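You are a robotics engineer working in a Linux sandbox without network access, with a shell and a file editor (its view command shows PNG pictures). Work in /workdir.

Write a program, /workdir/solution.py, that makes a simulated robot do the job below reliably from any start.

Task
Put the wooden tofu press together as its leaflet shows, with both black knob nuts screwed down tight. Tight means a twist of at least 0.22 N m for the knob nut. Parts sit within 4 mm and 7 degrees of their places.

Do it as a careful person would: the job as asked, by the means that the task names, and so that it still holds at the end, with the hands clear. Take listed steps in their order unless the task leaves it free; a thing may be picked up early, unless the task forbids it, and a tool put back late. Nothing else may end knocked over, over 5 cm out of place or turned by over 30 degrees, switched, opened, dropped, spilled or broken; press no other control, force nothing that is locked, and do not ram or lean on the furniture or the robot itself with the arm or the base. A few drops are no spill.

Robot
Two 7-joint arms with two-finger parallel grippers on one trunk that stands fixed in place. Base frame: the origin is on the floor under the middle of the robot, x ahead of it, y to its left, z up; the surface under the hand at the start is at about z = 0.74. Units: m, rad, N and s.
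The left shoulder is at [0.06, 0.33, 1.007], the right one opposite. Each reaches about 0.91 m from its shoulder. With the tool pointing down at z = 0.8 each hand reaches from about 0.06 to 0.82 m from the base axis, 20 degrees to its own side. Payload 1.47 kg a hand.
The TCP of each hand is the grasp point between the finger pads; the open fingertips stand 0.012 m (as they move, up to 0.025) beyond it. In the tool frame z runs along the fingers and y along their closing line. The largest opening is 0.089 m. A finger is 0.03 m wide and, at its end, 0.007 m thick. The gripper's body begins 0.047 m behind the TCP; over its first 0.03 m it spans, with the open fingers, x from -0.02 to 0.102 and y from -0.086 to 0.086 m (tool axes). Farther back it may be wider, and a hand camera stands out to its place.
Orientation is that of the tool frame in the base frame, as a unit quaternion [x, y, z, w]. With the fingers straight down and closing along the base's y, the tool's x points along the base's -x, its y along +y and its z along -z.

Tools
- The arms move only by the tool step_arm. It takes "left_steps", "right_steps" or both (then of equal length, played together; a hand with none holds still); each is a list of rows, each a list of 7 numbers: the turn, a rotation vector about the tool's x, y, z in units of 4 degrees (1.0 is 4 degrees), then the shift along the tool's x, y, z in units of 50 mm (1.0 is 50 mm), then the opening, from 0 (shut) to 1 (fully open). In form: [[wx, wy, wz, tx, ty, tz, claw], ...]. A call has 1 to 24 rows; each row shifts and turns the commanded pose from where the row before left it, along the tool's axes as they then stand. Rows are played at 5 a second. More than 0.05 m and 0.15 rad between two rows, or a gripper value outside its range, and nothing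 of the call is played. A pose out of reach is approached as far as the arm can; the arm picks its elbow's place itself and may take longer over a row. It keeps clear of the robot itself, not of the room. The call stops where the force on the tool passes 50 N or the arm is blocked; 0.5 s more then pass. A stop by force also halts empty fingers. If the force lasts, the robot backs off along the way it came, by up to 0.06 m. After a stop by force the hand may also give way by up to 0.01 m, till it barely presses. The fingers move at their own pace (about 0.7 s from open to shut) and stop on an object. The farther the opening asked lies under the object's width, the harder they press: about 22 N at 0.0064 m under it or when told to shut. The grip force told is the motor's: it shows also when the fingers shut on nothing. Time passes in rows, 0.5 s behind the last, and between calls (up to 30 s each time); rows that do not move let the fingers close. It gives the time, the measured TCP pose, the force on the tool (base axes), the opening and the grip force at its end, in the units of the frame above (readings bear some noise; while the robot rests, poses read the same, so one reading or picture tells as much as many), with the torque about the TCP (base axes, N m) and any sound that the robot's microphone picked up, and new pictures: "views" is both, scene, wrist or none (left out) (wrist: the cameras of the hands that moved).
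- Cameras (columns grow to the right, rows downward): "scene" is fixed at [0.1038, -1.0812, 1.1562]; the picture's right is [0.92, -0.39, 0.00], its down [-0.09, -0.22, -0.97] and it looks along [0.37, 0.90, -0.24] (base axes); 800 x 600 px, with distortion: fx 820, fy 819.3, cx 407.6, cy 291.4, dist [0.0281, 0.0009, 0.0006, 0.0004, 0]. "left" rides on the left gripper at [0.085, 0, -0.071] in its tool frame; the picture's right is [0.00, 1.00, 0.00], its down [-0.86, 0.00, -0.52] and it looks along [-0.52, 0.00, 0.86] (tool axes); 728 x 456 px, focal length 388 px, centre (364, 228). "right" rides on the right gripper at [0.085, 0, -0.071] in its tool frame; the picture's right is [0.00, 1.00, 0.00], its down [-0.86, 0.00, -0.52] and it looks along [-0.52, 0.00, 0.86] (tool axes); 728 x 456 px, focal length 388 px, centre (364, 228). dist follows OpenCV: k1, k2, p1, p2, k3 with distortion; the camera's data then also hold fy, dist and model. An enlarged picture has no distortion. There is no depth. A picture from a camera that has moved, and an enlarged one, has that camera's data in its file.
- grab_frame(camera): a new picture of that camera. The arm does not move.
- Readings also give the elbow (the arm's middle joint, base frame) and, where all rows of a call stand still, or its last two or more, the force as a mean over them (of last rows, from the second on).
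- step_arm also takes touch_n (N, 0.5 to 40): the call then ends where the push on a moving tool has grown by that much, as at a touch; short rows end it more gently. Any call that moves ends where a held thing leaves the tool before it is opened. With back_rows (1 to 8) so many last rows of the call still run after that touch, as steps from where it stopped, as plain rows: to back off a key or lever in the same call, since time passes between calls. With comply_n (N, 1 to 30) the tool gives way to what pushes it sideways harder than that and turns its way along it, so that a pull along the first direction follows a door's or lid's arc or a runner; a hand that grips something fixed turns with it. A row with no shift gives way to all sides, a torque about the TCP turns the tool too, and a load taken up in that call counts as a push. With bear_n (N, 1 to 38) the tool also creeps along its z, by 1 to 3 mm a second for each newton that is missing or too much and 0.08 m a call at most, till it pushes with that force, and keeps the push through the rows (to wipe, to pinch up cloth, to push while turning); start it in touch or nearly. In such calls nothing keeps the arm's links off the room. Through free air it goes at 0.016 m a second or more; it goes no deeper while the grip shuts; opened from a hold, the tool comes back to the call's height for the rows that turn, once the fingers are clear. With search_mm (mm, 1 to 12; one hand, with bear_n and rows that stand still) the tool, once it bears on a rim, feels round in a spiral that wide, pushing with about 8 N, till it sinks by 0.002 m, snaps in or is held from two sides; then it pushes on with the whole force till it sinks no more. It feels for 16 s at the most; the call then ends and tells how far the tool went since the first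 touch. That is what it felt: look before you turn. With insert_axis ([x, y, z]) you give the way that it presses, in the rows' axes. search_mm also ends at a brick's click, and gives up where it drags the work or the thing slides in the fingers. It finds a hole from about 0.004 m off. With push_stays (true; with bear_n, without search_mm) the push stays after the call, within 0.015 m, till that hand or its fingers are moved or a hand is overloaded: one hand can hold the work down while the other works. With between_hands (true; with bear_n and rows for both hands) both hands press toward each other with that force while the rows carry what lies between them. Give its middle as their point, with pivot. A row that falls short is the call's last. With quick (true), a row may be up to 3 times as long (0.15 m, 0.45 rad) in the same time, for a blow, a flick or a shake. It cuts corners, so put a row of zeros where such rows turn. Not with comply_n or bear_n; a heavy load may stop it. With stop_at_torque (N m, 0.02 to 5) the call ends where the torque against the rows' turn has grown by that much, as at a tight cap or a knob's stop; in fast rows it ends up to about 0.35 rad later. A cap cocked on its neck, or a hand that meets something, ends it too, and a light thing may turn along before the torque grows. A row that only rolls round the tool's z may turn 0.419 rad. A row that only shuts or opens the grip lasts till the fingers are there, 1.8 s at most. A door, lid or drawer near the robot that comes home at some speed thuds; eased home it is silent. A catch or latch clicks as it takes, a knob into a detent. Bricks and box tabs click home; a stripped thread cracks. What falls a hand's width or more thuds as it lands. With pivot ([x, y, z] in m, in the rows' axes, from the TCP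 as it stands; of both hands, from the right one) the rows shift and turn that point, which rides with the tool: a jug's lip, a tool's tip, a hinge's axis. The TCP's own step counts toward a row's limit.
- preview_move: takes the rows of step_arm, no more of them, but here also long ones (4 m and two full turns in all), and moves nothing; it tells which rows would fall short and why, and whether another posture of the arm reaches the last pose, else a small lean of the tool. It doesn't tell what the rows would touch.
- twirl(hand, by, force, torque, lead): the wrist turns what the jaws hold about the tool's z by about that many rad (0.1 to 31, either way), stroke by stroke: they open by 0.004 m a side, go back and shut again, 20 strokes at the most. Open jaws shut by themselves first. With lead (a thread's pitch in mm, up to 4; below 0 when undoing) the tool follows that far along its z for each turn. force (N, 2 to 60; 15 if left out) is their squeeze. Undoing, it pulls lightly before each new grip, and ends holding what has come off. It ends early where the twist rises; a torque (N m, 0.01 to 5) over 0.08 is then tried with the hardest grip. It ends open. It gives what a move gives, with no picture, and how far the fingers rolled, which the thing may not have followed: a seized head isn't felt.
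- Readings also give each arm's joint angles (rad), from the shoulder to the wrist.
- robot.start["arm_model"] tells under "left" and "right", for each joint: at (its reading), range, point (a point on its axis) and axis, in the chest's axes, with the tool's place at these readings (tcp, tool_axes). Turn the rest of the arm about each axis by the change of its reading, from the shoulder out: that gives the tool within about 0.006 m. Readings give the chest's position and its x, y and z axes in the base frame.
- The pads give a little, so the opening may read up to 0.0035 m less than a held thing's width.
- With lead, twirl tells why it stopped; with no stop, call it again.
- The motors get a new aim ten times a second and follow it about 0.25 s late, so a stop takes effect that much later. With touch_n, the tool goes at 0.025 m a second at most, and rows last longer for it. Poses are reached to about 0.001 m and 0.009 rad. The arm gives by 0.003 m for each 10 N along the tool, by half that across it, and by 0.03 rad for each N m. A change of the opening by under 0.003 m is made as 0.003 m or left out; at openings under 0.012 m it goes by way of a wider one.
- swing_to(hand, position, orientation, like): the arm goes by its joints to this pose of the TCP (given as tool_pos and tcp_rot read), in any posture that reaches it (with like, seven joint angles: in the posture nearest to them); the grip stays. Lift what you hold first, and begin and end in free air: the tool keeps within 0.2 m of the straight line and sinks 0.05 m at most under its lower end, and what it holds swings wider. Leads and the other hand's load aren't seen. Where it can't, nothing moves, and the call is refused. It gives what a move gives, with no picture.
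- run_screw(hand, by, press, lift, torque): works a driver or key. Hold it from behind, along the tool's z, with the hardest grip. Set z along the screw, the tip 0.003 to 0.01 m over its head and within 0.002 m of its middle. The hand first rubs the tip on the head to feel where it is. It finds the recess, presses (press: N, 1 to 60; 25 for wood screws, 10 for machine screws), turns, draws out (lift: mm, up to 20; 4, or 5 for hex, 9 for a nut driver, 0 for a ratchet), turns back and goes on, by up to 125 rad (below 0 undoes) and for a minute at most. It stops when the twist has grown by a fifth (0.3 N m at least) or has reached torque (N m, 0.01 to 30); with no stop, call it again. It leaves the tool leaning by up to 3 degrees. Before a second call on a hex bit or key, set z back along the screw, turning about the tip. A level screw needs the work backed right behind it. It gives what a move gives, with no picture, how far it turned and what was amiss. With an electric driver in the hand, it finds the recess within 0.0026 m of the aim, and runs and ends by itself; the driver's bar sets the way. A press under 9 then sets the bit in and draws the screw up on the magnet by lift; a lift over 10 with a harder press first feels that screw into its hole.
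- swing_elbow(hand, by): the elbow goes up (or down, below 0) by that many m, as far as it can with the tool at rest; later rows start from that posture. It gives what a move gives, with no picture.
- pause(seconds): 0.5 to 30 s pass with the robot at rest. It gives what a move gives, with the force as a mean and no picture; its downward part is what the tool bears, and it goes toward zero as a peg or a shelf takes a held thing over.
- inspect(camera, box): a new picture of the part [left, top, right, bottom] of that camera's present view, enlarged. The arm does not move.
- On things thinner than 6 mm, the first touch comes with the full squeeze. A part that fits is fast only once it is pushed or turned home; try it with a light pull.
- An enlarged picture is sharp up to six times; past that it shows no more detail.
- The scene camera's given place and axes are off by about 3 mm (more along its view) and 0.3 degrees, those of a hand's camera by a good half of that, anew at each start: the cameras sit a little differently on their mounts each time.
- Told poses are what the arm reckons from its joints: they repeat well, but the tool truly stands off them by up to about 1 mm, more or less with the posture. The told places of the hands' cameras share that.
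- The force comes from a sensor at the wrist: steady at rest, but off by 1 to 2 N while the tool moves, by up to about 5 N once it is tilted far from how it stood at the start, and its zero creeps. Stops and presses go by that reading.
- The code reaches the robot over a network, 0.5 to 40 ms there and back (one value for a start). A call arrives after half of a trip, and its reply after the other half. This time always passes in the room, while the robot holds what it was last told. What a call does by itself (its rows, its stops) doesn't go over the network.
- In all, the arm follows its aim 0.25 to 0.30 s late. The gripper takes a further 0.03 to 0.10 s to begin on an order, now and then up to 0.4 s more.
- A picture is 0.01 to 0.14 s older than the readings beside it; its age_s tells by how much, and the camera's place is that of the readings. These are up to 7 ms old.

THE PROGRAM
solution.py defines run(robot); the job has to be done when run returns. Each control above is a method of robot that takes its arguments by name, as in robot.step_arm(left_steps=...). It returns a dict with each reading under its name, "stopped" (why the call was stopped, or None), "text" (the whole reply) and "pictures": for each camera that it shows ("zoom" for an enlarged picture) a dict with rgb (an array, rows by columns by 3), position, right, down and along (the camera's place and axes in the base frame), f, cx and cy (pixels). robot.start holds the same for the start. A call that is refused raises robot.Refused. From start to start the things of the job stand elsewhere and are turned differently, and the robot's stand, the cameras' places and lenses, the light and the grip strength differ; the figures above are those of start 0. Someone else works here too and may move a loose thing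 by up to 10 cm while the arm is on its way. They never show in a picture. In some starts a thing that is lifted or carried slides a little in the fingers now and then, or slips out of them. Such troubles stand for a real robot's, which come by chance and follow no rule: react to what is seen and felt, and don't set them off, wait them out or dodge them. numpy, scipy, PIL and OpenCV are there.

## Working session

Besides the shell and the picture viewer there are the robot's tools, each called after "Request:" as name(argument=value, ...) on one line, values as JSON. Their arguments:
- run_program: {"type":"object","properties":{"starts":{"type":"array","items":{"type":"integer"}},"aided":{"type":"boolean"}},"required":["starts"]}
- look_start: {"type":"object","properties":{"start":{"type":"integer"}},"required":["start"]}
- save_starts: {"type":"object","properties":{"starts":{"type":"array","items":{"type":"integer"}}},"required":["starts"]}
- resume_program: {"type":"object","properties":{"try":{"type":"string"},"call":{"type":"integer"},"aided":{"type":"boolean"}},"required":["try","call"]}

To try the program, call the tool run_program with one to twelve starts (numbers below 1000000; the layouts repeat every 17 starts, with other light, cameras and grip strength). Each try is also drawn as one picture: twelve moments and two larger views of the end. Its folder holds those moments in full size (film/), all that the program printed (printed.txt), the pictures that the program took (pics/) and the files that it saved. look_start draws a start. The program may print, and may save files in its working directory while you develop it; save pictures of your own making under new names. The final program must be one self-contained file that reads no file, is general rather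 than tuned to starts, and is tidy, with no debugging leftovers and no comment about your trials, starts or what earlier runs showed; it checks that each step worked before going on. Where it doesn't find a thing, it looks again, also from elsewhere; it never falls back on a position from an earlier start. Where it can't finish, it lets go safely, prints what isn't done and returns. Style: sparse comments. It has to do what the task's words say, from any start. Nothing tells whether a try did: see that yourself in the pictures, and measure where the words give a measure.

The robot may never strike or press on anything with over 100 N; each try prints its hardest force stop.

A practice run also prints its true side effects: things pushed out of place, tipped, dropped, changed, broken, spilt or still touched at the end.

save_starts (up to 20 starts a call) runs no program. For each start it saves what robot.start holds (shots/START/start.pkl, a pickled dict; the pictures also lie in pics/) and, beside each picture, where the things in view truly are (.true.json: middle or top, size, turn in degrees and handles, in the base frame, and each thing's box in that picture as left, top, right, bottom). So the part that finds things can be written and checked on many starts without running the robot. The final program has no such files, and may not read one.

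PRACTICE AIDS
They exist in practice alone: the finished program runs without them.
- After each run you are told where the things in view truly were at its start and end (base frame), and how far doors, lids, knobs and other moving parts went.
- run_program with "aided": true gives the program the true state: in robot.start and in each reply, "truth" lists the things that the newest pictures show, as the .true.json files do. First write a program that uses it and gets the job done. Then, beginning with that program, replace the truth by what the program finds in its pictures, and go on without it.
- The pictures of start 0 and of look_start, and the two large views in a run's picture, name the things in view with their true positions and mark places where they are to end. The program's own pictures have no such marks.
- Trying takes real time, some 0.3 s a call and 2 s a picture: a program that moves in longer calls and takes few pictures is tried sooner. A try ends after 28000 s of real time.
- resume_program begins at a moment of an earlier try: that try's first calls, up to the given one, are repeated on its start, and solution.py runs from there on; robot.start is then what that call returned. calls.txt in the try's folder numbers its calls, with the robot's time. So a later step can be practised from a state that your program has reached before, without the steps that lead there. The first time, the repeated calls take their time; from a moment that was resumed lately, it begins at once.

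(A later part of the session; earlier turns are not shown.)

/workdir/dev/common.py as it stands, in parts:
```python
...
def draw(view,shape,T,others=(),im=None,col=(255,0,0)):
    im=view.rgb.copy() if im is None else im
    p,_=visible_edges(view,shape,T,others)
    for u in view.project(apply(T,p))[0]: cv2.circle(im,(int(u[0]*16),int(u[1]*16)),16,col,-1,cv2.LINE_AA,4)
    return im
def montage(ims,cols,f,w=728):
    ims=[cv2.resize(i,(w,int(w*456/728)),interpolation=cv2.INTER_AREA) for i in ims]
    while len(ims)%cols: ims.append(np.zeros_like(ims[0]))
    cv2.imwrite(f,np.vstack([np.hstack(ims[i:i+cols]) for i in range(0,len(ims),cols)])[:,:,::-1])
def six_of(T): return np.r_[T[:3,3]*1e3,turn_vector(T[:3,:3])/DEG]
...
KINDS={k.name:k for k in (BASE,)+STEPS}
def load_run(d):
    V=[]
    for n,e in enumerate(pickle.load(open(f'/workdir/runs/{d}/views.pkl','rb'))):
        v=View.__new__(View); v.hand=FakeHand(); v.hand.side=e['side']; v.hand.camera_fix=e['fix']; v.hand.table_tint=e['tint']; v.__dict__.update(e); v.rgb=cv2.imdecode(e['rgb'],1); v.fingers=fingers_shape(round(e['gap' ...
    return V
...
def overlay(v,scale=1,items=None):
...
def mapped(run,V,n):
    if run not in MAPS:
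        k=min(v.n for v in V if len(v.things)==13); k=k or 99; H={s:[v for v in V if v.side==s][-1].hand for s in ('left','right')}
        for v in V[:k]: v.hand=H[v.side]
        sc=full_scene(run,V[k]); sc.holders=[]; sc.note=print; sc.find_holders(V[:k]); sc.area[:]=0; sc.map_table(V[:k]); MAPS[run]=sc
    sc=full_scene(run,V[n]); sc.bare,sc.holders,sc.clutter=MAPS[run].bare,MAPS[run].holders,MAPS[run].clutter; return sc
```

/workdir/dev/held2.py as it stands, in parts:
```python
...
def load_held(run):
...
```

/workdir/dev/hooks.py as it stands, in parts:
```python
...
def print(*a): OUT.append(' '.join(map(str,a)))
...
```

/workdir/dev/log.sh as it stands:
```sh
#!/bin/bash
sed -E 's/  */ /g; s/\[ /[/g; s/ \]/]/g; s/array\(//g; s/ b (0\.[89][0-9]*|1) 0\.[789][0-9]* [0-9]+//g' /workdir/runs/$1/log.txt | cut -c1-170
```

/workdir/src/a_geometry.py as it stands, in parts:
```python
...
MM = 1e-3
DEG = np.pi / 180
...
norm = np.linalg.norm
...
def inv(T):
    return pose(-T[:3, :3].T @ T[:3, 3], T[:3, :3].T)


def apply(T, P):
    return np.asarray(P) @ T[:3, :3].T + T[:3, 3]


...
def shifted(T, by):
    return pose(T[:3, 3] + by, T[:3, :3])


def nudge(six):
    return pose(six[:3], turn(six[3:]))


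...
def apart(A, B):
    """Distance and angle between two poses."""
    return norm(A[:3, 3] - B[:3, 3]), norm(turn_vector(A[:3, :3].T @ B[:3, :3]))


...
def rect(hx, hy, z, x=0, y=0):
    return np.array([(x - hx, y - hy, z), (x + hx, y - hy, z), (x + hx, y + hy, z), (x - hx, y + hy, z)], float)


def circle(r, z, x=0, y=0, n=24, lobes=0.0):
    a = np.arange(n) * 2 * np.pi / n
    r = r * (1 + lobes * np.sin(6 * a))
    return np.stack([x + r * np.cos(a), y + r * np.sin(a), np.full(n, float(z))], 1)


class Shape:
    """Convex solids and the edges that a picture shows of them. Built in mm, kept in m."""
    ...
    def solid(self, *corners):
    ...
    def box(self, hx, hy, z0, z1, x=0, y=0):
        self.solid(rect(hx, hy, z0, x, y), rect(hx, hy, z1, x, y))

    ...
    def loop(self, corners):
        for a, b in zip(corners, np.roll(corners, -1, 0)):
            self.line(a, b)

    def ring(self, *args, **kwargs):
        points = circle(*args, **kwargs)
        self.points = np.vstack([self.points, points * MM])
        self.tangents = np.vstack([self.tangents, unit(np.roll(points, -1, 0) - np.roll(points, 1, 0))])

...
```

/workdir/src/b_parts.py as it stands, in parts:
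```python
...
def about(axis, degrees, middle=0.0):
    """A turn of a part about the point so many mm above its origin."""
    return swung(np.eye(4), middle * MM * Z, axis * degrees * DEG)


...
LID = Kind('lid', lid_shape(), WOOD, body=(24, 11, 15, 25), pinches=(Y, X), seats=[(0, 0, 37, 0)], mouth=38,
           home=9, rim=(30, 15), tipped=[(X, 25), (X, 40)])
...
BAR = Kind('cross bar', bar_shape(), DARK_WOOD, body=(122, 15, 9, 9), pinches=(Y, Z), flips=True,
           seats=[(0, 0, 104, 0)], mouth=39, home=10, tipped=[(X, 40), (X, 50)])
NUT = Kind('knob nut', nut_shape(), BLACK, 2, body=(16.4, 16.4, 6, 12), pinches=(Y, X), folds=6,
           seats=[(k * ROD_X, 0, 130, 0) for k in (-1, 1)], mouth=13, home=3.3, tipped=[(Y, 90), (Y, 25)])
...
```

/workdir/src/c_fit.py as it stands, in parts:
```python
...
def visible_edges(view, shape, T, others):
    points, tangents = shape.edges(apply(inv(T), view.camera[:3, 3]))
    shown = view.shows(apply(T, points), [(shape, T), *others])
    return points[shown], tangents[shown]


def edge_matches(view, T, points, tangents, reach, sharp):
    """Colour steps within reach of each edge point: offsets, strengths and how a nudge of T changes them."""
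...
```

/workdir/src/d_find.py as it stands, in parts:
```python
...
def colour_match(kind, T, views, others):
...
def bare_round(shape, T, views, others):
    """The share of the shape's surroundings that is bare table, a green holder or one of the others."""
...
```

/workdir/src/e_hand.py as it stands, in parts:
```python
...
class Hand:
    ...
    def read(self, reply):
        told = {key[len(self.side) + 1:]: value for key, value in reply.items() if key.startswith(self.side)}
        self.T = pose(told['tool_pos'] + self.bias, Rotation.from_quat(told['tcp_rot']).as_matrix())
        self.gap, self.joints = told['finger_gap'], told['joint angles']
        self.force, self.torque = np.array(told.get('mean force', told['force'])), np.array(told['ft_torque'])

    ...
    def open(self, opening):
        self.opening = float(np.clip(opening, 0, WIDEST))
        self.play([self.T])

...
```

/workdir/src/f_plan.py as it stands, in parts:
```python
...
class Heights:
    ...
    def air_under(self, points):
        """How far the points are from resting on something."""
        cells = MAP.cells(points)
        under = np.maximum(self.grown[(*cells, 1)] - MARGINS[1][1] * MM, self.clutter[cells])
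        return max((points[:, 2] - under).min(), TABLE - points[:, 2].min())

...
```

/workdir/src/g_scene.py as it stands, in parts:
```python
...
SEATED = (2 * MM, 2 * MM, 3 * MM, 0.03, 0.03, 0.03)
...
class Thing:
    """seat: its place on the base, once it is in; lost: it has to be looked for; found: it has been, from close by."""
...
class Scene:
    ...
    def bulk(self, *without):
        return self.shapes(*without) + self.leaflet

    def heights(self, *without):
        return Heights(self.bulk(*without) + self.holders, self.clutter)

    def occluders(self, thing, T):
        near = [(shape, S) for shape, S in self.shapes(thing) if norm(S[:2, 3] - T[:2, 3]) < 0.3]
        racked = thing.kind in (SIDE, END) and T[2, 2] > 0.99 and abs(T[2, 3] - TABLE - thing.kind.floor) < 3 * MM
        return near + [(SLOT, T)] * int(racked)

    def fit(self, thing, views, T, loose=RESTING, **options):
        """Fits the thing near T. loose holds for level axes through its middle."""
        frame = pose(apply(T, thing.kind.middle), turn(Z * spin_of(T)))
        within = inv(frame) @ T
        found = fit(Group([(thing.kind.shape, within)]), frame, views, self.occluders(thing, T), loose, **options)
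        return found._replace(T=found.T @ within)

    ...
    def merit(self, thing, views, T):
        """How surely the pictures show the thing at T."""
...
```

```bash
cd /workdir; dev/log.sh 047_start23 | grep -n -A26 'PLAN knob' | cut -c1-165 | head -48; echo; dev/log.sh 047_start30 | grep -A50 'PLAN lid' | grep -v '^ nut' | cut -c1-165 | awk '/PLAN press/{s=1} /PLAN cross/{s=0} !s'
```

```text
77:PLAN knob nut [524.41 -61.94 752.] 1 left cost 3.6 tilt 0 lean 0 tip [0. 0. 5.]
78- refined v66 knob nut 0.81 [1.38 0.84 0.5] gap 0.0328 F27.0
79- v67 0.85 0.84 0.85 0.85 [-0.2 -0. 0.4 0.2] m 13
80- v68 0.84 0.84 0.84 0.84 [-0.2 -0. 0.3 0.2] m 0.48 mouth 11.7!
81- landed 10.7 [-0.7, -0.1, 0.1] [-58.5, -19.5, 0.3] 4.0 down 0.3
82- IN knob1 v69 0.85 n206 [0.6 0.5 0.7] [-0.3 0.4 -0.8]
83-@538
84:PLAN knob nut [592.26 -67.73 752.] 0 left cost 7.0 tilt 20 lean 0 tip [0. 0. 11.]
85- refined v70 knob nut 0.82 [-0.25 1.12 0.1] gap 0.0328 F26.7
86- v71 0.87 0.88 0.88 0.88 [-0.5 -0.1 0.4 0.] m 13
87- v72 0.84 0.85 0.86 0.86 [-0.5 -0.1 0.4 0.] m 0.44 mouth 9.5 down -0.2
88- IN knob0 v73 0.73 n205 [-0.3 -0.5 1.1] [1. -0.2 -0.5]
89-@564 b 0.78 0.72 176
90- strokes left 0.0 412.4 652.4
91- nut v75 0.81 [1.3 -0.5 0.5 -0.3] z130.5 t0.0 | 0.00 0 g32.8
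92- nut v76 0.87 [-1.2 0.1 -0.3 -0.9] z129.4 t0.6 | 0.00 0 g32.8
93- nut v77 0.89 [-0.1 1. 0. 0.1] z128.6 t1.3 | 0.00 0 g32.8
94- nut v78 0.86 [0.4 -0. -0.1 0.4] z127.7 t2.0 | 0.00 0 g32.8
95- nut v79 0.88 [-0.5 -1. -0.1 0.2] z126.8 t2.6 | 0.00 0 g32.8
96- nut v80 0.87 [-0.2 0.7 0. -0.1] z126.0 t3.3 | 0.00 0 g32.8
97- nut v81 0.31 [-0.1 0.5 0.4 -0.6] z125.6 t4.0
98- IN knob1 v82 0.56 n206 [1.8 3.2 4.1] [-1.2 -0.6 -1.9] b 0.62 0.86 275
99- IN knob1 v84 0.56 n415 [0.3 -0.2 0.] [2.6 0.6 -3.5]
100-Trouble: the knob nut does not sit in its place b 0.67 0.76 611 h 0.77 h 0.87
101- spots knob nut (0.24, 612.0, 418.0, 755.0) (0.18, 606.0, 355.0, 757.0) (0.16, 833.0, 49.0, 753.0) (0.4, 675.0, 219.0, 760.0)
102- located v91 knob nut 0.78 ([645., 120., 757.]), [0.94, 0.3 , -0.15]))
103- located v93 knob nut 0.27 ([674., 217., 876.]), [0.68, 0.73, 0.08]))
104- located v96 knob nut 0.56 ([617., 423., 756.]), [0.66, 0.74, -0.08]))
105- located v98 knob nut 0.51 ([614., 418., 757.]), [-0.04, 0.99, 0.1]))
106- located v101 knob nut 0.16 ([625., 282., 754.]), [0.25, 0.26, -0.93]))
107- located v104 knob nut 0.37 ([829., 50., 768.]), [-0.2 , 0.67, -0.72])) b 0.78 0.65 181
108-@789
109-Trouble: one knob nut is missing b 0.68 0.76 635 h 0.76 h 0.82
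110- spots knob nut (0.16, 613.0, 423.0, 753.0) (0.4, 675.0, 219.0, 760.0)

PLAN lid [470.57 -187.98 765.] 0 right cost 1.1 tilt 0 lean 0 tip [0. 0. 16.]
 refined v34 lid 0.87 [0.2 0.08 0.01] gap 0.048 F22.8
 v35 0.67 0.67 0.53 0.67 [0.6 -11.6 -13.8 0.2]
Trouble: the lid sits askew in the fingers
 v36 0.66 0.67 0.64 0.68 [-0.8 0. -2.1 -0.4] s -8.7 b 0.78 0.71 952
 refined v41 knob nut 0.77 [0.02 -0.71 -0.16]
 doubt knob nut 0.8 h 0.85 h 0.88 b 0.76 0.6 426
@340
PLAN lid [492. -226. 765.] 0 right cost 1.5 tilt 0 lean 0 tip [0. 0. 16.]
 refined v45 lid 0.87 [0.66 -3.67 0.28] gap 0.048 F22.6
 v46 0.77 0.78 0.69 0.78 [0.1 0.7 1.3 0.1] m 13
 v47 0.77 0.78 0.69 0.78 [0.2 0.7 1.4 0.1] m 0.5 mouth 34.3 down 1.6
 IN lid0 v48 0.86 n160 [-0.1 -1.7 -0.2] [-1.6 -0.6 0.4]
@373
PLAN cross bar [472.65 68.57 749.] 0 left cost 2.0 tilt 0 lean 0 tip [46. 0. 10.]
 refined v61 cross bar 0.9 [0.65 -0.69 0.04] gap 0.03 F23.3
 v62 0.90 0.90 0.90 0.90 [0.7 -0.2 -0.5 -0.1] m 13
 v63 0.89 0.90 0.90 0.90 [0.8 -0.2 -0.5 0.] m 1.2 mouth 35.7 down 5.8
 IN cros0 v64 0.94 n159 [0.5 0.7 -9.5] [0. -2.9 -0.2] b 0.65 0.71 598
 IN cros0 v66 0.80 n579 [-0. -0.3 -9.2] [-1.3 -4.4 -0.1]
Trouble: the cross bar does not sit in its place b 0.59 0.76 925 h 0.91 h 0.86
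 spots cross bar (0.18, 596.0, 59.0, 875.0) (0.15, 594.0, 138.0, 835.0) (0.4, 596.0, 54.0, 760.0)
 located v73 cross bar 0.35 ([624., -26., 832.]), [-0.68, -0.15, 0.72]))
 located v76 cross bar 0.00 False b 0.66 0.74 245
 IN side0 v77 0.43 n197 [-0.8 -0.1 0.3] [-1.5 0.5 0.6]
 IN end 0 v77 0.66 n201 [-0.2 0.5 -3.1] [-0.4 0.8 -0.3] b 0.55 0.77 414
 IN side0 v79 0.65 n504 [-0.7 0.4 1.] [-0. -0.1 0.]
@601
Trouble: one cross bar is missing b 0.61 0.74 857 h 0.8 h 0.86
 spots cross bar (0.27, 593.0, -12.0, 839.0) (0.4, 596.0, 54.0, 760.0)
 located v86 cross bar 0.30 ([597., 53., 854.]), [0., -0., 1.]))
 located v89 cross bar 0.27 ([577., 24., 861.]), [0.37, 0.88, -0.29])) b 0.66 0.74 247
 IN side0 v90 0.42 n185 [-1.1 -0.2 -1.] [-0.5 0.1 1.8]
 IN end 1 v90 0.70 n166 [-0.3 -0.3 -1.] [1.6 -0.6 -1.1]
 IN end 0 v90 0.67 n200 [-0.5 0.5 -3.1] [-0.5 0.3 -0.2] b 0.53 0.75 456
 IN side0 v92 0.66 n581 [-0.3 0.9 1.2] [1.2 0. 0.]
@693
Trouble: one cross bar is missing b 0.67 0.7 669 h 0.83 h 0.87
```

```bash
cd /workdir; dev/log.sh 047_start30 | tail -32 | cut -c1-150 | grep -v 'nut v.* | 0.00'; python3 - <<'EOF'
exec(open('/workdir/dev/common.py').read())
V=load_run('047_start23'); W=load_run('047_start30')
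montage([overlay(V[80],items=[]),overlay(V[81],items=[]),overlay(V[82],items=[]),overlay(V[83],items=[]),overlay(W[35]),overlay(W[65],items=[])],3,'/workdir/dev/m.png',600)
EOF
```

```text
 v113 0.87 0.87 0.86 0.87 [-0.1 0.1 -0.1 0.3] m 0.86 mouth 8.7 down 0.8
 IN knob0 v114 0.79 n206 [-0.4 -0. 0.6] [-0.7 0.6 -0.6]
@860 b 0.79 0.74 177
 strokes left 0.0 408.8 648.8
 nut v125 0.79 [1. -0.1 -0.2 -0.2] z122.7 t6.0 | 0.38 0 16 16 22 23 30 22 38 41 g32.8
@976 b 0.61 0.67 152
 strokes left 0.0 380.0 620.0
 nut v127 0.31 [1.2 -3.7 -0.3 41.6] z129.7 t0.0
 IN knob0 v128 0.76 n205 [0.4 -0.3 0.6] [0.3 0.2 0.3]
Trouble: the knob nut did not get tight b 0.74 0.78 826 h 0.87 h 0.87 b 0.77 0.74 190
@1028 b 0.79 0.75 192
 strokes left 0.0 380.1 620.1
 nut v144 0.84 [-0.2 0.1 -0. 0.4] z122.5 t6.0 | 0.36 0 9 15 13 16 18 19 36 39 g32.8
The press is together and both knob nuts are tight.
```

View /workdir/dev/m.png

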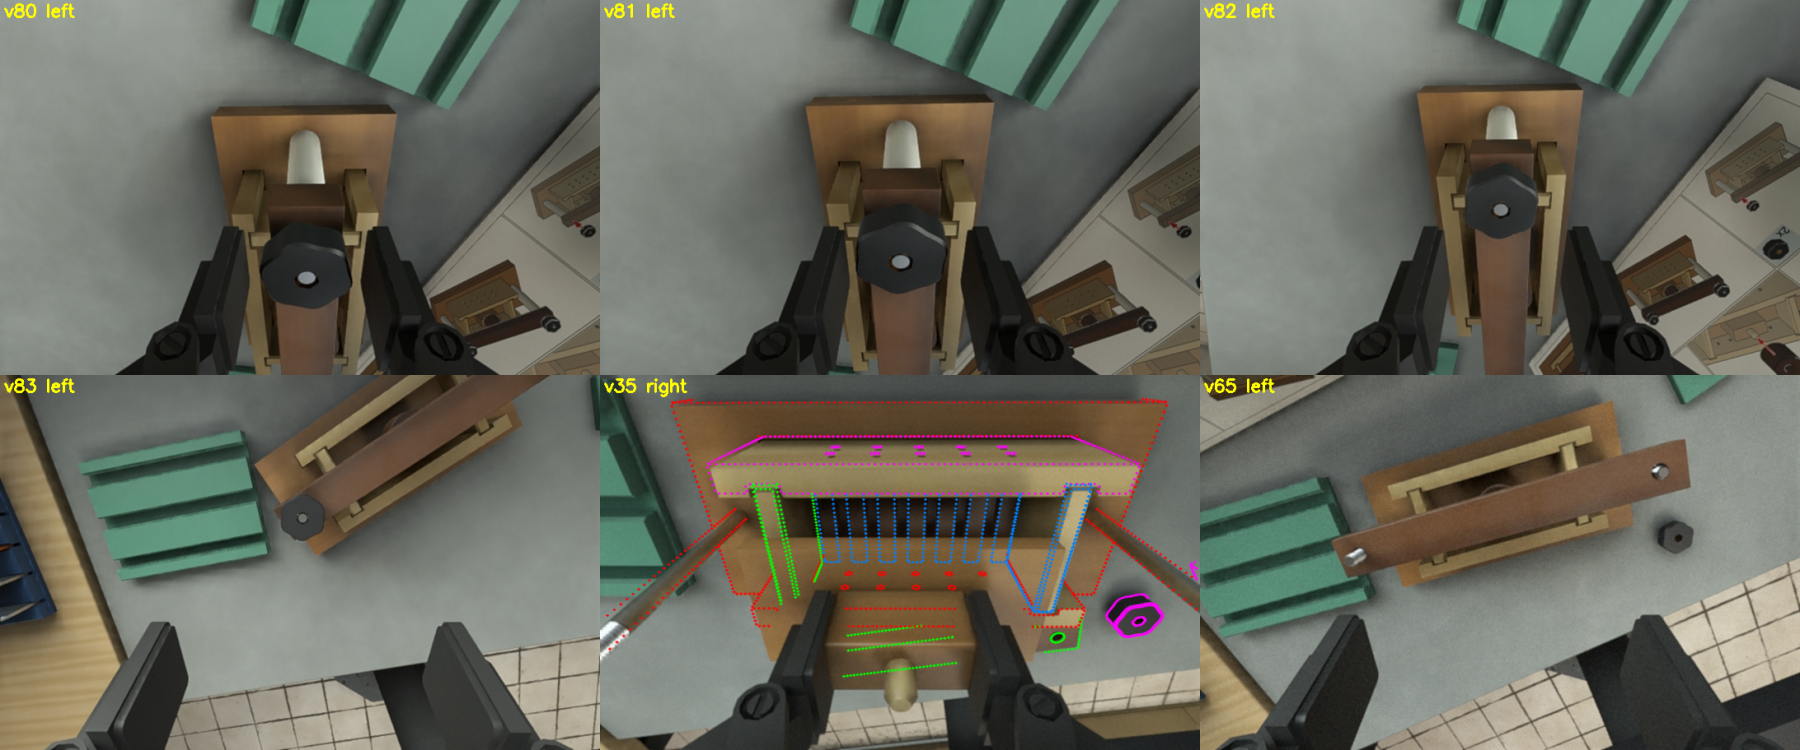

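```bash
cd /workdir; sed -n 1,234p src/d_find.py | sed -n '/^def tints/,$p'; cat dev/loc.py
```

```text
def tints(colours):
    r, g, b = np.moveaxis(colours, -1, 0)
    return np.stack([r - b, g - (r + b) / 2, (r + g + b) / 3], -1)


def table_tint(views):
    """The table's colour in one camera: the commonest near-grey on its top."""
    patch = Grid(0.38, 0.76, -0.33, 0.42, 0.01)
    seen = np.vstack([tints(image[valid]) for image, valid in (patch.warp(v, TABLE) for v in views)])
    seen = seen[np.abs(seen[:, 0]) < 0.2]
    return np.median(seen[norm(seen[:, :2] - np.median(seen[:, :2], 0), axis=1) < 0.05], 0)


def likeness(tint, colour):
    widths = (0.17, 0.05, 0.45) if colour[0] > 0.1 else (0.09, 0.05, 0.4)
    return bell((tint - colour) / widths).astype(np.float32)


def top_points(shape, T):
    """Points on the shape's upper skin that lie clear of its edges."""
    eye = apply(inv(T), T[:3, 3] + 2 * Z)
    points = shape.skin[~shape.hides(eye, shape.skin + 0.5 * MM * unit(eye), 0.2 * MM)]
    clear = norm(points[:, None] - shape.edges(eye)[0][None], axis=2).min(1) > 1.2 * MM
    return apply(T, points[clear])


def colour_match(kind, T, views, others):
    found, top = [0.0], top_points(kind.shape, T)
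    for view in views:
        points = top[view.shows(top, [(kind.shape, T), *others])]
        if len(points) > 0.3 * len(top):
            tint = tints(sample(view.blurred(1)[0], view.project(points)[0][None])[0]) - view.hand.table_tint
            found.append(likeness(tint, kind.colour).mean())
    return float(np.mean(sorted(found)[len(found) // 2:]))


def bare_round(shape, T, views, others):
    """The share of the shape's surroundings that is bare table, a green holder or one of the others."""
    found = [0.0]
    for view in views:
        scale = view.f / view.project(T[:3, 3])[1]
        ring = cover(view, [(shape, T)], 8 * MM * scale) > cover(view, [(shape, T)], 3 * MM * scale)
        if ring.sum() > 200:
            ring &= cover(view, [(view.fingers, view.tool)], 3) == 0
            red, green, _ = (tints(view.blurred(1)[0][ring]) - view.hand.table_tint).T
            bare = (np.abs(red) < 0.16) & (np.abs(green) < 0.05) | (red < 0.05) & (green > 0.05)
            found += list(np.where(cover(view, others, 3)[ring], 0.7, bare))
    return float(np.mean(found))


class Search:
    """Slides a shape's level edges over the pictures, laid on the heights of those edges."""

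    def __init__(self, views, grid, others=()):
        self.views, self.grid, self.others, self.levels = views, grid, others, {}
        self.padded = [fft.next_fast_len(n + 70) for n in grid.size]

    def level(self, z):
        key = round(z / (2 * MM))
        if key not in self.levels:
            edges, count, seen = 0, 0, []
            for view in self.views:
                image, valid = self.grid.warp(view, key * 2 * MM, self.others, 1)
                valid = ndimage.binary_erosion(valid)
                slope = np.gradient(image, axis=0) + 1j * np.gradient(image, axis=1)
                edges = edges + valid * np.square(slope).sum(2) / (np.square(np.abs(slope)).sum(2) + 0.06 ** 2)
                count = count + valid
                seen.append((tints(image) - view.hand.table_tint, valid))
            count = count + 0.3
            self.levels[key] = fft.fft2((edges / count).astype(np.complex64), self.padded), seen, count
        return self.levels[key]

    def spectrum(self, points, values):
        plane = np.zeros(self.padded, np.complex64)
        at = points[:, :2] / self.grid.step
        low = np.floor(at).astype(int)
        for corner in itertools.product((0, 1), repeat=2):
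            share = np.prod(1 - np.abs(at - low - corner), 1)
            np.add.at(plane, tuple(((low + corner) % self.padded).T), values * share)
        return np.conj(fft.fft2(plane))

    def best(self, kind, rest, yaws, count):
        """The likeliest poses among rest, turned by one of the yaws and slid along the table."""
        eye = apply(inv(rest), rest[:3, 3] + 2 * Z)
        points, tangents = kind.shape.edges(eye)
        shown = ~kind.shape.hides(eye, points, -0.05 * MM)
        points, tangents = apply(rest, points[shown]), tangents[shown] @ rest[:3, :3].T
        left = np.abs(tangents[:, 2]) < 0.3
        layers = []
        while left.any() and len(layers) < (1 if kind.colour else 3):
            near = (np.abs(points[:, 2, None] - points[:, 2]) < 2 * MM) & left
            layers.append(near[np.argmax(left * near.sum(1) * (1 + 20 * (points[:, 2] - rest[2, 3])))])
            left &= ~layers[-1]
        levels = [self.level(points[layer, 2].mean()) for layer in layers]
        if kind.colour:
            face = top_points(kind.shape, rest)
            face = face[face[:, 2] > points[layers[0], 2].mean() - 3 * MM]
            _, seen, number = levels[0]
            colour = fft.fft2(sum(likeness(tint, kind.colour) * valid for tint, valid in seen) / number, self.padded)
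        top, top_yaw = np.full(self.grid.size, -1.0), np.zeros(self.grid.size)
        for yaw in yaws:
            R = turn(Z * yaw)
            along = tangents @ R.T
            across = -np.square(along[:, 0] + 1j * along[:, 1]) / np.sum(layers)
            total = sum(level[0] * self.spectrum(points[k] @ R.T, across[k]) for level, k in zip(levels, layers))
            if kind.colour and len(face):
                total = total + 0.5 * colour * self.spectrum(face @ R.T, 1 / len(face))
            score = fft.ifft2(total).real[:self.grid.size[0], :self.grid.size[1]]
            top_yaw[score > top] = yaw
            top = np.maximum(top, score)
        peaks = np.argwhere(top == ndimage.maximum_filter(top, 9))
        peaks = peaks[np.argsort(-top[tuple(peaks.T)])[:count]]
        return [(top[i, j], flat_pose(*(self.grid.corner + self.grid.step * np.array([i, j])), top_yaw[i, j], 0) @ rest)
                for i, j in peaks]


def yaw_range(kind, upright=True):
    size, whole = np.abs(kind.shape.points[:, :3 - upright]).max(), 2 * np.pi / (kind.folds if upright else 2)
    return np.linspace(0, whole, 1 if kind.round and upright else int(whole * size / (4 * MM)) + 2, endpoint=False)


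class Evidence:
    """How well each place over a patch of the table agrees with a part's colour in the pictures."""

    def __init__(self, kind, views, grid, scene):
        self.kind, self.corner, self.step = kind, np.r_[grid.corner, TABLE - 2.5 * grid.step], grid.step
        levels = np.arange(self.corner[2], TABLE + 0.19, grid.step)
        points = (grid.points(0)[:, :, None] + np.outer(levels, Z)).reshape(grid.size[0], -1, 3)
        total = sum(sample(self.votes(view, scene), view.project(points)[0]) for view in views)
        score = (total[..., 0] / (total[..., 1] + 0.5)).reshape(*grid.size, -1)
        score[levels < scene.heights().top[MAP.cells(grid.points(0))][..., None] - 3 * MM] = -3
        self.score = np.pad(ndimage.gaussian_filter(score, 0.6)[1:-1, 1:-1, 1:-1], 1, constant_values=-3)

    def votes(self, view, scene):
        """For each pixel: how it speaks for the part, and how much it counts. Known things may hide the part."""
        tint = (tints(view.blurred(1.4)[0]) - view.hand.table_tint).astype(np.float32)
        counts = (cover(view, [(view.fingers, view.tool), *scene.leaflet], 8) == 0) * 1.0
        counts *= scene.bare[MAP.cells(view.table_points())]
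        counts[:2], counts[-2:], counts[:, :2], counts[:, -2:] = 0, 0, 0, 0
        other, hidden = np.full(counts.shape, 0.03), np.zeros(counts.shape, bool)
        for thing in scene.things:
            known = cover(view, [(thing.kind.shape, thing.T)], 2) > 0
            other[known] += 1.5 * likeness(tint[known], thing.kind.colour)
            hidden |= known
        grey = counts * ~hidden * bell(tint[..., :2] / 0.04) + 1e-3
        shade = cv2.blur(cv2.blur(np.dstack([grey * tint[..., 2], grey]), (101, 101)), (61, 61))
        tint[..., 2] -= shade[..., 0] / shade[..., 1]
        part = likeness(tint, self.kind.colour)
        other += 3 * bell(tint[..., :2] / (0.03, 0.02)) * bell(tint[..., 2:] / np.where(tint[..., 2:] > 0, 0.12, 0.25))
        vote = (part - other) / (part + other)
        counts[hidden] *= 0.4
        return np.dstack([counts * np.where(vote > 0, vote, np.where(hidden, 0.3, 1.5) * vote), counts]).astype(np.float32)

    def rate(self, poses):
        """Mean agreement a little under the part's skin, for poses of its middle."""
        skin = self.kind.shape.skin - self.kind.middle
        points = spread(poses, skin[::len(skin) // 130 + 1] * (1 - 3 * MM / np.abs(skin).max(0)))
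        cells = np.clip(np.rint((points - self.corner) / self.step).astype(int), 0, np.array(self.score.shape) - 1)
        return self.score[tuple(np.moveaxis(cells, -1, 0))].mean(1)

    def likely(self, count, distinct):
        """Scores and poses that differ by distinct (m, rad), the best first; found by climbing from chance poses."""
        chance, kind, n = np.random.default_rng(0), self.kind, 4000
        odds = np.maximum(self.score.ravel().astype(float), 0.01) ** 3
        cells = np.unravel_index(chance.choice(len(odds), n, p=odds / odds.sum()), self.score.shape)
        square = Rotation.create_group('O')[chance.integers(24, size=n)].as_matrix()
        slant = chance.normal(size=(n, 3)) * np.where(np.arange(n)[:, None] % 2, (0.4, 0.4, 0), 0)
        spins = Rotation.from_rotvec(np.outer(chance.uniform(0, 2 * np.pi, n), Z)) * Rotation.from_rotvec(slant)
        poses = np.tile(np.eye(4), (n, 1, 1))
        poses[:, :3, :3], poses[:, :3, 3] = spins.as_matrix() @ square, np.transpose(cells) * self.step + self.corner
        scores = self.rate(poses)
        for k, size in enumerate(np.geomspace(1, 0.12, 150)):
            jumps = chance.normal(size=(len(poses), 6)) * size * (chance.random((len(poses), 6)) < 0.5)
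            tried = poses.copy()
            tried[:, :3, :3] = Rotation.from_rotvec(0.3 * jumps[:, 3:]).as_matrix() @ poses[:, :3, :3]
            tried[:, :3, 3] += 12 * MM * jumps[:, :3]
            rated = self.rate(tried)
            poses[rated > scores], scores = tried[rated > scores], np.maximum(rated, scores)
            if k in (10, 25, 50):
                kept = np.argsort(-scores)[:len(poses) // 2]
                poses, scores = poses[kept], scores[kept]
        found = []
        for k in np.argsort(-scores):
            axes = slice(2, 3) if kind.folds > 2 else slice(0, 3)
            if len(found) < count and all(
                    norm(poses[k, :3, 3] - T[:3, 3]) > distinct[0]
                    or np.abs(poses[k, :3, :3].T @ T[:3, :3]).diagonal()[axes].min() < np.cos(distinct[1])
                    for _, T in found):
                found.append((scores[k], poses[k]))
        return [(score, T @ pose(-kind.middle)) for score, T in found]

exec(open('/workdir/dev/common.py').read())
# usage: loc.py RUN kind:first-last[:o]...
run=sys.argv[1]; V=load_run(run); ims=[]
for a in sys.argv[2:]:
    k,r=a.split(':')[:2]; kind=[x for x in STEPS if k in x.name][0]; i,j=map(int,r.split('-')); views=V[i:j+1]; sc=mapped(run,V,j); t0=time.time()
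    if a.endswith(':o'):
        if a.count(':')>2 or len(sc.of(kind))==kind.count: sc.things=[t for t in sc.things if t.kind is not kind or t.seat is not None]
        print(a,[(round(float(s),2),(p*1e3).round().tolist()) for s,p in sc.spots(kind,views)],round(time.time()-t0)); continue
    v=views[0]; spot=apply(v.camera,.24*unit(np.array([0,-.15,1])))
    m,T=sc.locate(kind,views,spot); print(a,round(m,2),(apply(T,kind.middle)*1e3).round(1),T[2,:3].round(2),round(time.time()-t0))
    ims.append(overlay(views[0],items=[(kind.shape,T)]))
if ims: montage(ims,3,'/workdir/dev/m.png',600)
```

```bash
cd /workdir; dev/log.sh 047_start30 | grep -A12 '@693' | cut -c1-150; cat > /tmp/t.py <<'EOF'
exec(open('/workdir/dev/common.py').read())
ims=[]
for run,kind,rng,k in (('047_start30',BAR,(84,86),0),('047_start30',BAR,(71,73),0),('047_start23',NUT,(89,93),1)):
    V=load_run(run); views=V[rng[0]:rng[1]+1]; sc=mapped(run,V,rng[1]); th=Thing(kind,None)
    for yaw in ((0,20,40) if kind is NUT else (0,)):
      for dz in ((0,-4) if kind is NUT else (0,)):
        f=sc.fit(th,views,shifted(sc.base.T@kind.seats[k]@about(Z,yaw),dz*MM*Z),SEATED,scan=3); T=f.T; others=sc.occluders(th,T)
        print(run,yaw,dz,round(f.score,2),f.seen,six_of(inv(sc.base.T@kind.seats[k])@T).round(1),'merit',round(sc.merit(th,views,T),2),'col',round(colour_match(kind,T,views,others),2),'bare',round(bare_round(kind.shape,T,views,sc.bulk(th)),2),'air',round(sc.heights().air_under(apply(T,kind.shape.skin))*1e3,1),[round(sc.fit(th,[v],T,[1.5*MM]*3+[.006]*3,reaches=(3,1.5,.7)).score,2) for v in views])
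    ims+=[overlay(v,items=[(kind.shape,T)]) for v in views[:2]]
montage(ims,3,'/workdir/dev/m.png',600)
EOF
python3 /tmp/t.py 2>&1 | grep -v holders | sed -E 's/  */ /g'
```

```text
@693
Trouble: one cross bar is missing b 0.67 0.7 669 h 0.83 h 0.87
 spots cross bar (0.4, 596.0, 54.0, 760.0)
 located v99 cross bar 0.52 ([596., 54., 855.]), [0., -0., 1.]))
 located v101 cross bar 0.91 ([597., 54., 863.]), [0.08, 0.01, 1.])) b 0.76 0.86 203
@765
PLAN cross bar [596.77 54.21 862.9] 0 left cost 1.4 tilt 0 lean 0 tip [46. 0. 18.]
 refined v103 cross bar 0.92 [0.35 -0.6 0.] gap 0.03 F23.4
 v104 0.90 0.92 0.89 0.92 [-0.1 0.1 0.2 -0.1] m 12
 v105 0.90 0.90 0.91 0.91 [-0.1 0.1 0.2 -0.] m 1.3 mouth 35.7 down 0.7
 IN cros0 v106 0.92 n136 [-0.7 0.7 -1.5] [-0.1 0.5 0.2]
@798
PLAN knob nut [476.12 -95.5 752.] 1 left cost 3.1 tilt 0 lean 0 tip [0. 0. 5.]
047_start30 0 0 0.29 667 [-1. -0.4 0.9 -0.9 -0.3 0.8] merit 0.26 col 0.57 bare 0.7 air -38.8 [0.32, 0.35, 0.28]
047_start30 0 0 0.29 674 [-0.7 -0.2 1. -2.1 -0.1 0.7] merit 0.29 col 0.6 bare 0.7 air -38.5 [0.36, 0.36, 0.31]
047_start23 0 0 0.48 715 [ 0.4 0.4 -4.8 -0.4 -0.4 -7.6] merit 0.53 col 0.82 bare 0.84 air -17.9 [0.52, 0.53, 0.55, 0.57, 0.75]
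047_start23 0 -4 0.48 718 [ 0.3 1. -5.5 -0.3 0.3 -7.2] merit 0.52 col 0.84 bare 0.84 air -18.5 [0.48, 0.54, 0.57, 0.54, 0.75]
047_start23 20 0 0.78 725 [ 0.3 0.3 -5.6 -0.5 -0.4 36.4] merit 0.88 col 0.86 bare 0.84 air -18.7 [0.84, 0.91, 0.91, 0.89, 0.95]
047_start23 20 -4 0.77 725 [ 0.3 0.3 -5.6 -0.5 -0.4 36.5] merit 0.88 col 0.86 bare 0.84 air -18.7 [0.85, 0.9, 0.91, 0.88, 0.99]
047_start23 40 0 0.81 721 [ 0.3 0.4 -5.6 -0.4 -0.3 38.7] merit 0.89 col 0.86 bare 0.84 air -18.6 [0.85, 0.92, 0.91, 0.87, 0.94]
047_start23 40 -4 0.81 721 [ 0.3 0.3 -5.6 -0.5 -0.3 38.7] merit 0.89 col 0.86 bare 0.84 air -18.6 [0.85, 0.91, 0.92, 0.86, 0.94]
```

View /workdir/dev/m.png

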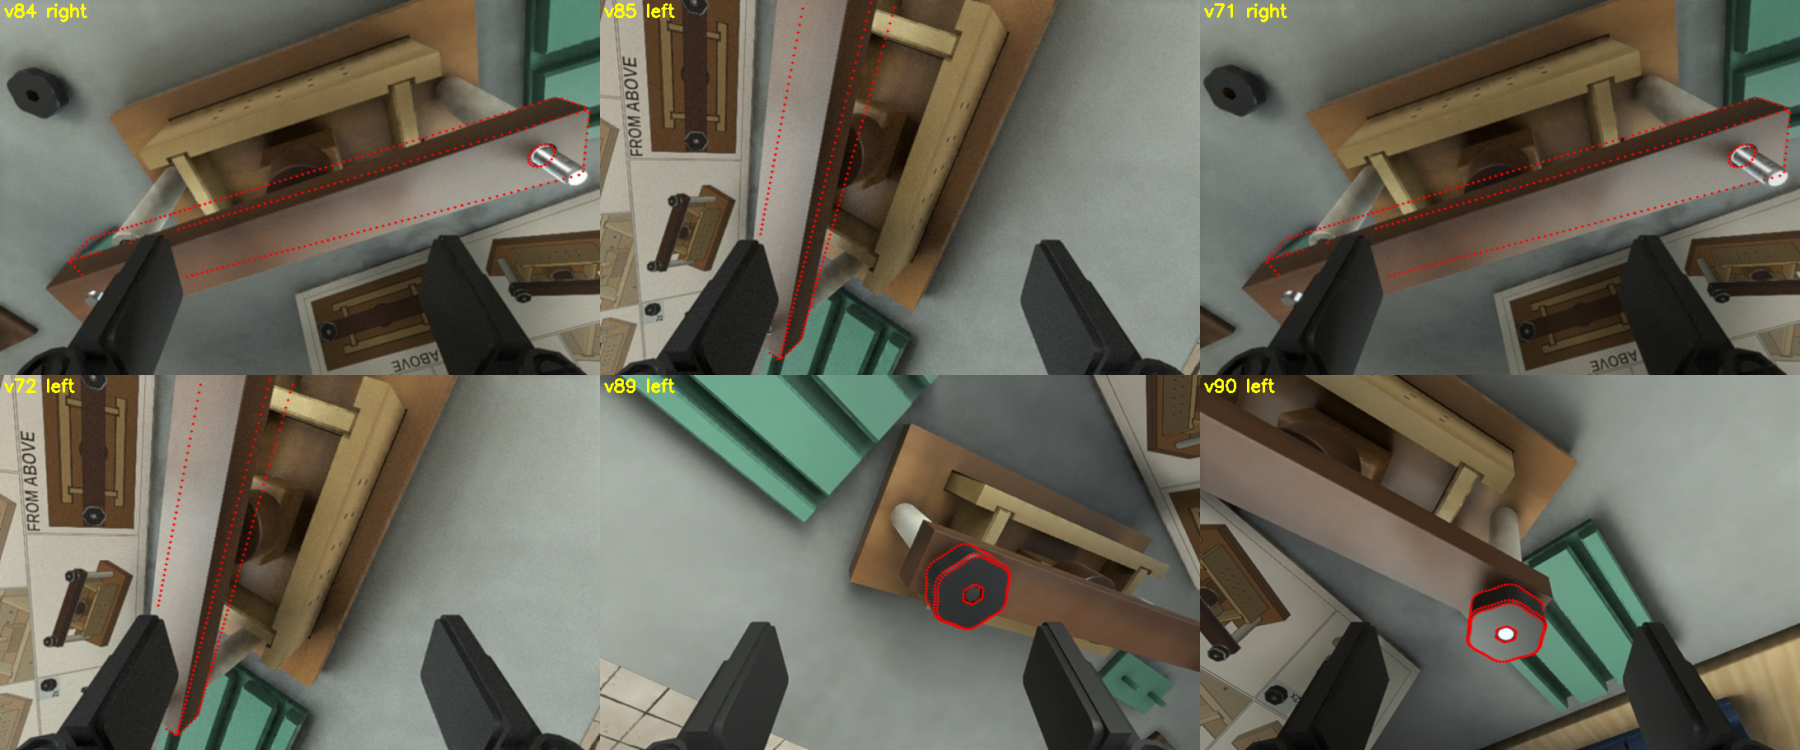

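```bash
cd /workdir; cat > /tmp/t.py <<'EOF'
exec(open('/workdir/dev/held2.py').read().split("if __name__")[0])
Hs=[h for h in load_held('047_start30') if h['kind']=='lid']
h=Hs[0]; taken=inv(h['grip']); V=h['V']; print(six_of(taken).round(1),len(V))
across=np.abs(taken[1,:3])>.7; loose=np.r_[np.where(across,MM,6*MM),np.where(across,.1,.008)]
res=[]
for x in range(-16,17,4):
  for z in range(-4,25,4):
    f=fit(LID.shape,nudge(np.array([x*MM,0,z*MM,0,0,0]))@taken,V,(),loose,(2,),3); res.append((round(f.score,2),f.seen,tuple((f.T[:3,3]-taken[:3,3]).round(3)*1e3),round(apart(f.T,taken)[1]/DEG,1),f.T))
res.sort(key=lambda r:-r[0]); seen=set()
for r in res:
    if r[2] not in seen and len(seen)<7: seen.add(r[2]); print(r[:2],np.array(r[2]),r[3])
b=res[0][4]
montage([draw(V[0],LID.shape,taken),draw(V[0],LID.shape,b),draw(V[1],LID.shape,b),draw(V[2],LID.shape,b)],2,'/workdir/dev/m.png')
EOF
python3 /tmp/t.py
```

```text
[  0.2   0.   38.4 127.3 127.3   0. ] 3
(0.66, 359) [-1. -1.  1.] 0.6
(0.55, 423) [ 7. -0. -5.] 1.5
(0.54, 368) [-3.  0.  7.] 3.2
(0.53, 367) [-3.  0.  5.] 2.1
(0.52, 424) [ 7. -0. -6.] 0.3
(0.51, 408) [ 2. -2. -5.] 0.6
(0.51, 377) [12.  1.  9.] 2.5
```

View /workdir/dev/m.png

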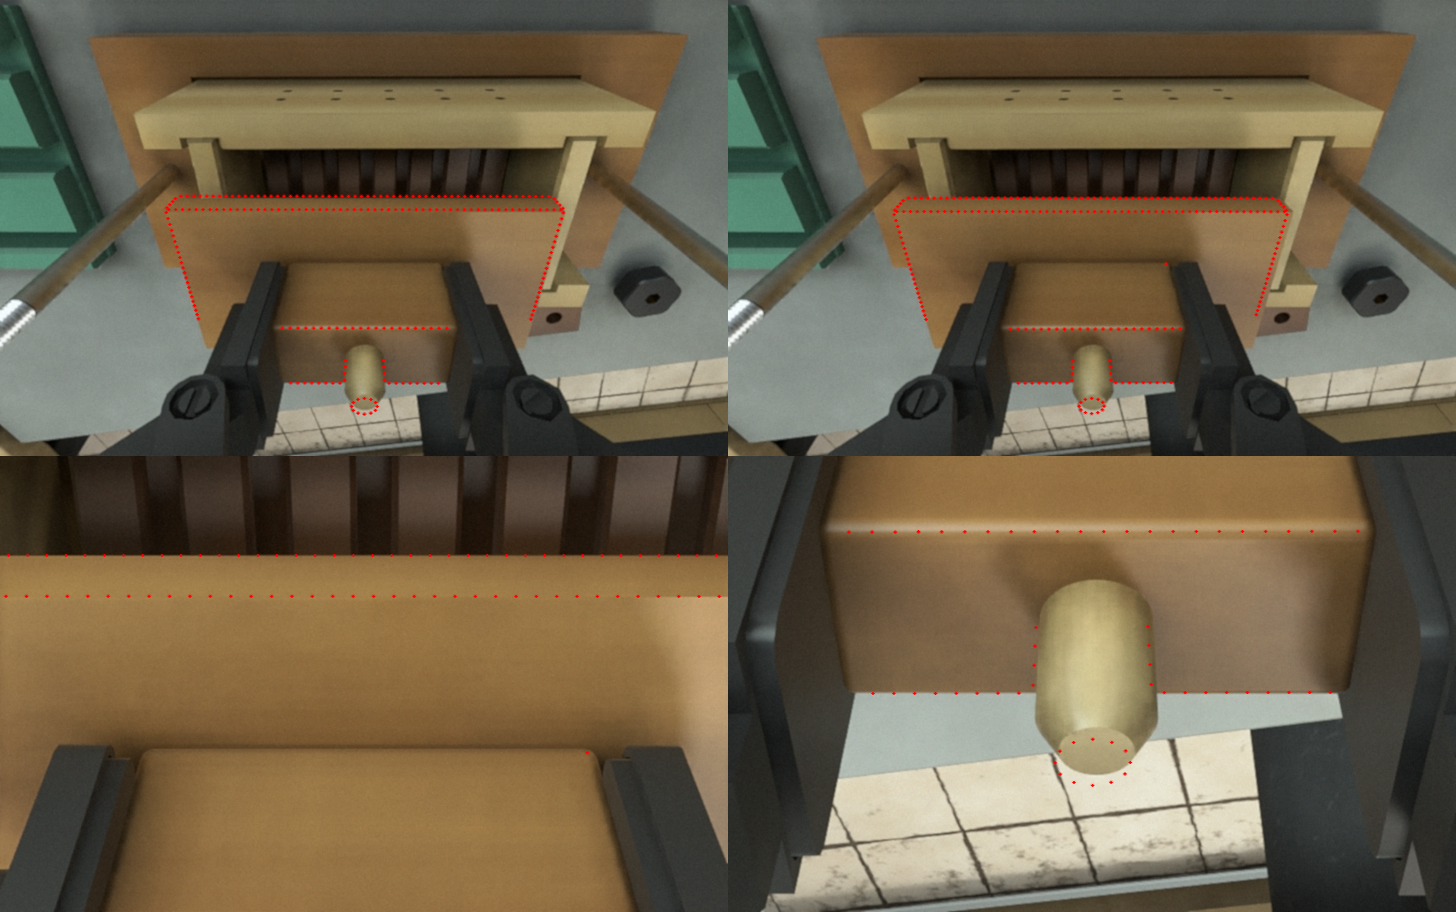

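```bash
cd /workdir; cat > dev/edges.py <<'EOF'
exec(open('/workdir/dev/held2.py').read().split("if __name__")[0])
from collections import defaultdict
name=sys.argv[1]; S=defaultdict(list)
for run in sys.argv[2:]:
  for h in load_held(run):
    if name not in h['kind']: continue
    k=KINDS[h['kind']]; taken=inv(h['grip']); V=[v for v in h['V'] if v.own]
    across=np.abs(taken[1,:3])>.7; loose=np.r_[np.where(across,MM,6*MM),np.where(across,.1,.008)]
    f=max((fit(k.shape,taken,V,(),loose,r,3) for r in ((),(4,2))),key=lambda f:f.score); print(run,round(f.score,2),end='; ')
    for v in V:
        P,Tn=visible_edges(v,k.shape,f.T,())
        for p,t in zip(P,Tn):
            m=edge_matches(v,f.T,p[None],t[None],1.2*MM,True)
            if m is None: continue
            o,s=m[0][0],m[1][0]; near=np.abs(o)<max(.175*MM,.8*m[3][0])
            out=np.sign(m[2][0][:3]@(p-k.middle))
            a=np.abs(t).argmax(); key=('xyz'[a],)+tuple((np.abs(p)*1e3).round(1)[[i for i in range(3) if i!=a]].tolist()) if abs(t[a])>.999 else ('ring',round(p[2]*1e3,1),round(norm(p[:2])*1e3))
            S[key].append(((s*near).max(),s[0],o[0]*out*1e3))
print()
for key,a in sorted(S.items(),key=lambda kv:-len(kv[1]))[:16]:
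    a=np.array(a); print(key,len(a),a[:,:2].mean(0).round(2),np.percentile(a[a[:,1]>.3,2],(25,50,75)).round(2) if (a[:,1]>.3).any() else '')
EOF
python3 dev/edges.py lid 047_start2{3,4,7,8} 047_start3{0,1}
```

```text
047_start23 0.69; 047_start24 0.8; 047_start27 0.75; 047_start28 0.79; 047_start30 0.67; 047_start30 0.78; 047_start31 0.78; 
('x', 28.5, 1.2) 666 [0.98 0.98] [-0.02  0.04  0.09]
('x', 28.5, 10.0) 649 [0.74 0.76] [-0.09 -0.04  0.02]
('x', 10.7, 39.6) 546 [0.7  0.89] [-0.69 -0.08  0.03]
('y', 58.5, 10.0) 309 [0.63 0.71] [-0.    0.09  0.21]
('ring', np.float64(54.0), 3) 112 [0.2  0.67] [-0.86 -0.35  0.46]
('z', 58.5, 28.5) 56 [0.63 0.87] [-0.32 -0.16  0.05]
('z', 5.0, 0.3) 48 [0.74 0.91] [-0.11  0.01  0.08]
('z', 5.0, 0.4) 32 [0.85 0.92] [-0.4  -0.11  0.03]
('z', 5.0, 0.2) 32 [0.77 0.89] [-0.12  0.01  0.09]
('y', 3.0, 54.0) 28 [0.3  0.78] [-0.75 -0.4   0.03]
('x', 3.0, 54.0) 28 [0.18 0.67] [-1.07 -0.81  0.36]
('z', 23.7, 10.7) 6 [0.48 0.85] [0.06 0.57 0.66]
```

```bash
cd /workdir; cat > /tmp/t.py <<'EOF'
exec(open('/workdir/dev/held2.py').read().split("if __name__")[0])
data=[]
for run in '047_start23 047_start24 047_start27 047_start28 047_start30 047_start31 044_start16 046_start7'.split():
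  for h in load_held(run):
    if h['kind']!='lid': continue
    taken=inv(h['grip']); V=[v for v in h['V'] if v.own]
    across=np.abs(taken[1,:3])>.7; loose=np.r_[np.where(across,MM,6*MM),np.where(across,.1,.008)]
    data.append((V,max((fit(LID.shape,taken,V,(),loose,r,3) for r in ((),(4,2))),key=lambda f:f.score).T))
def score(s): return np.mean([fit(s,T,V,(),[1e-6]*6,(.35,)).score for V,T in data])
for z in (53,53.5,54,54.5):
    row=[]
    for r in (2.2,2.5,2.75,3,3.3):
        s=Shape(); s.solid(circle(5,48),circle(r,z)); s.ring(r,z,n=12); row.append(score(s))
    print(z,np.round(row,2))
for z in (39,39.3,39.6,39.8,40):
    row=[]
    for d in (0,.2,.4,.6,1):
        s=Shape(); s.box(24-d,11-d,10,z); s.loop(rect(24-d,11-d,z)); row.append(score(s))
    print(z,np.round(row,2))
EOF
python3 /tmp/t.py
```

```text
53 [0.33 0.31 0.34 0.35 0.33]
53.5 [0.3  0.29 0.28 0.25 0.28]
54 [0.28 0.26 0.23 0.24 0.26]
54.5 [0.28 0.28 0.3  0.29 0.27]
39 [0.49 0.46 0.53 0.6  0.63]
39.3 [0.51 0.57 0.63 0.62 0.6 ]
39.6 [0.58 0.63 0.64 0.6  0.49]
39.8 [0.57 0.6  0.58 0.56 0.47]
40 [0.53 0.51 0.5  0.49 0.44]
```

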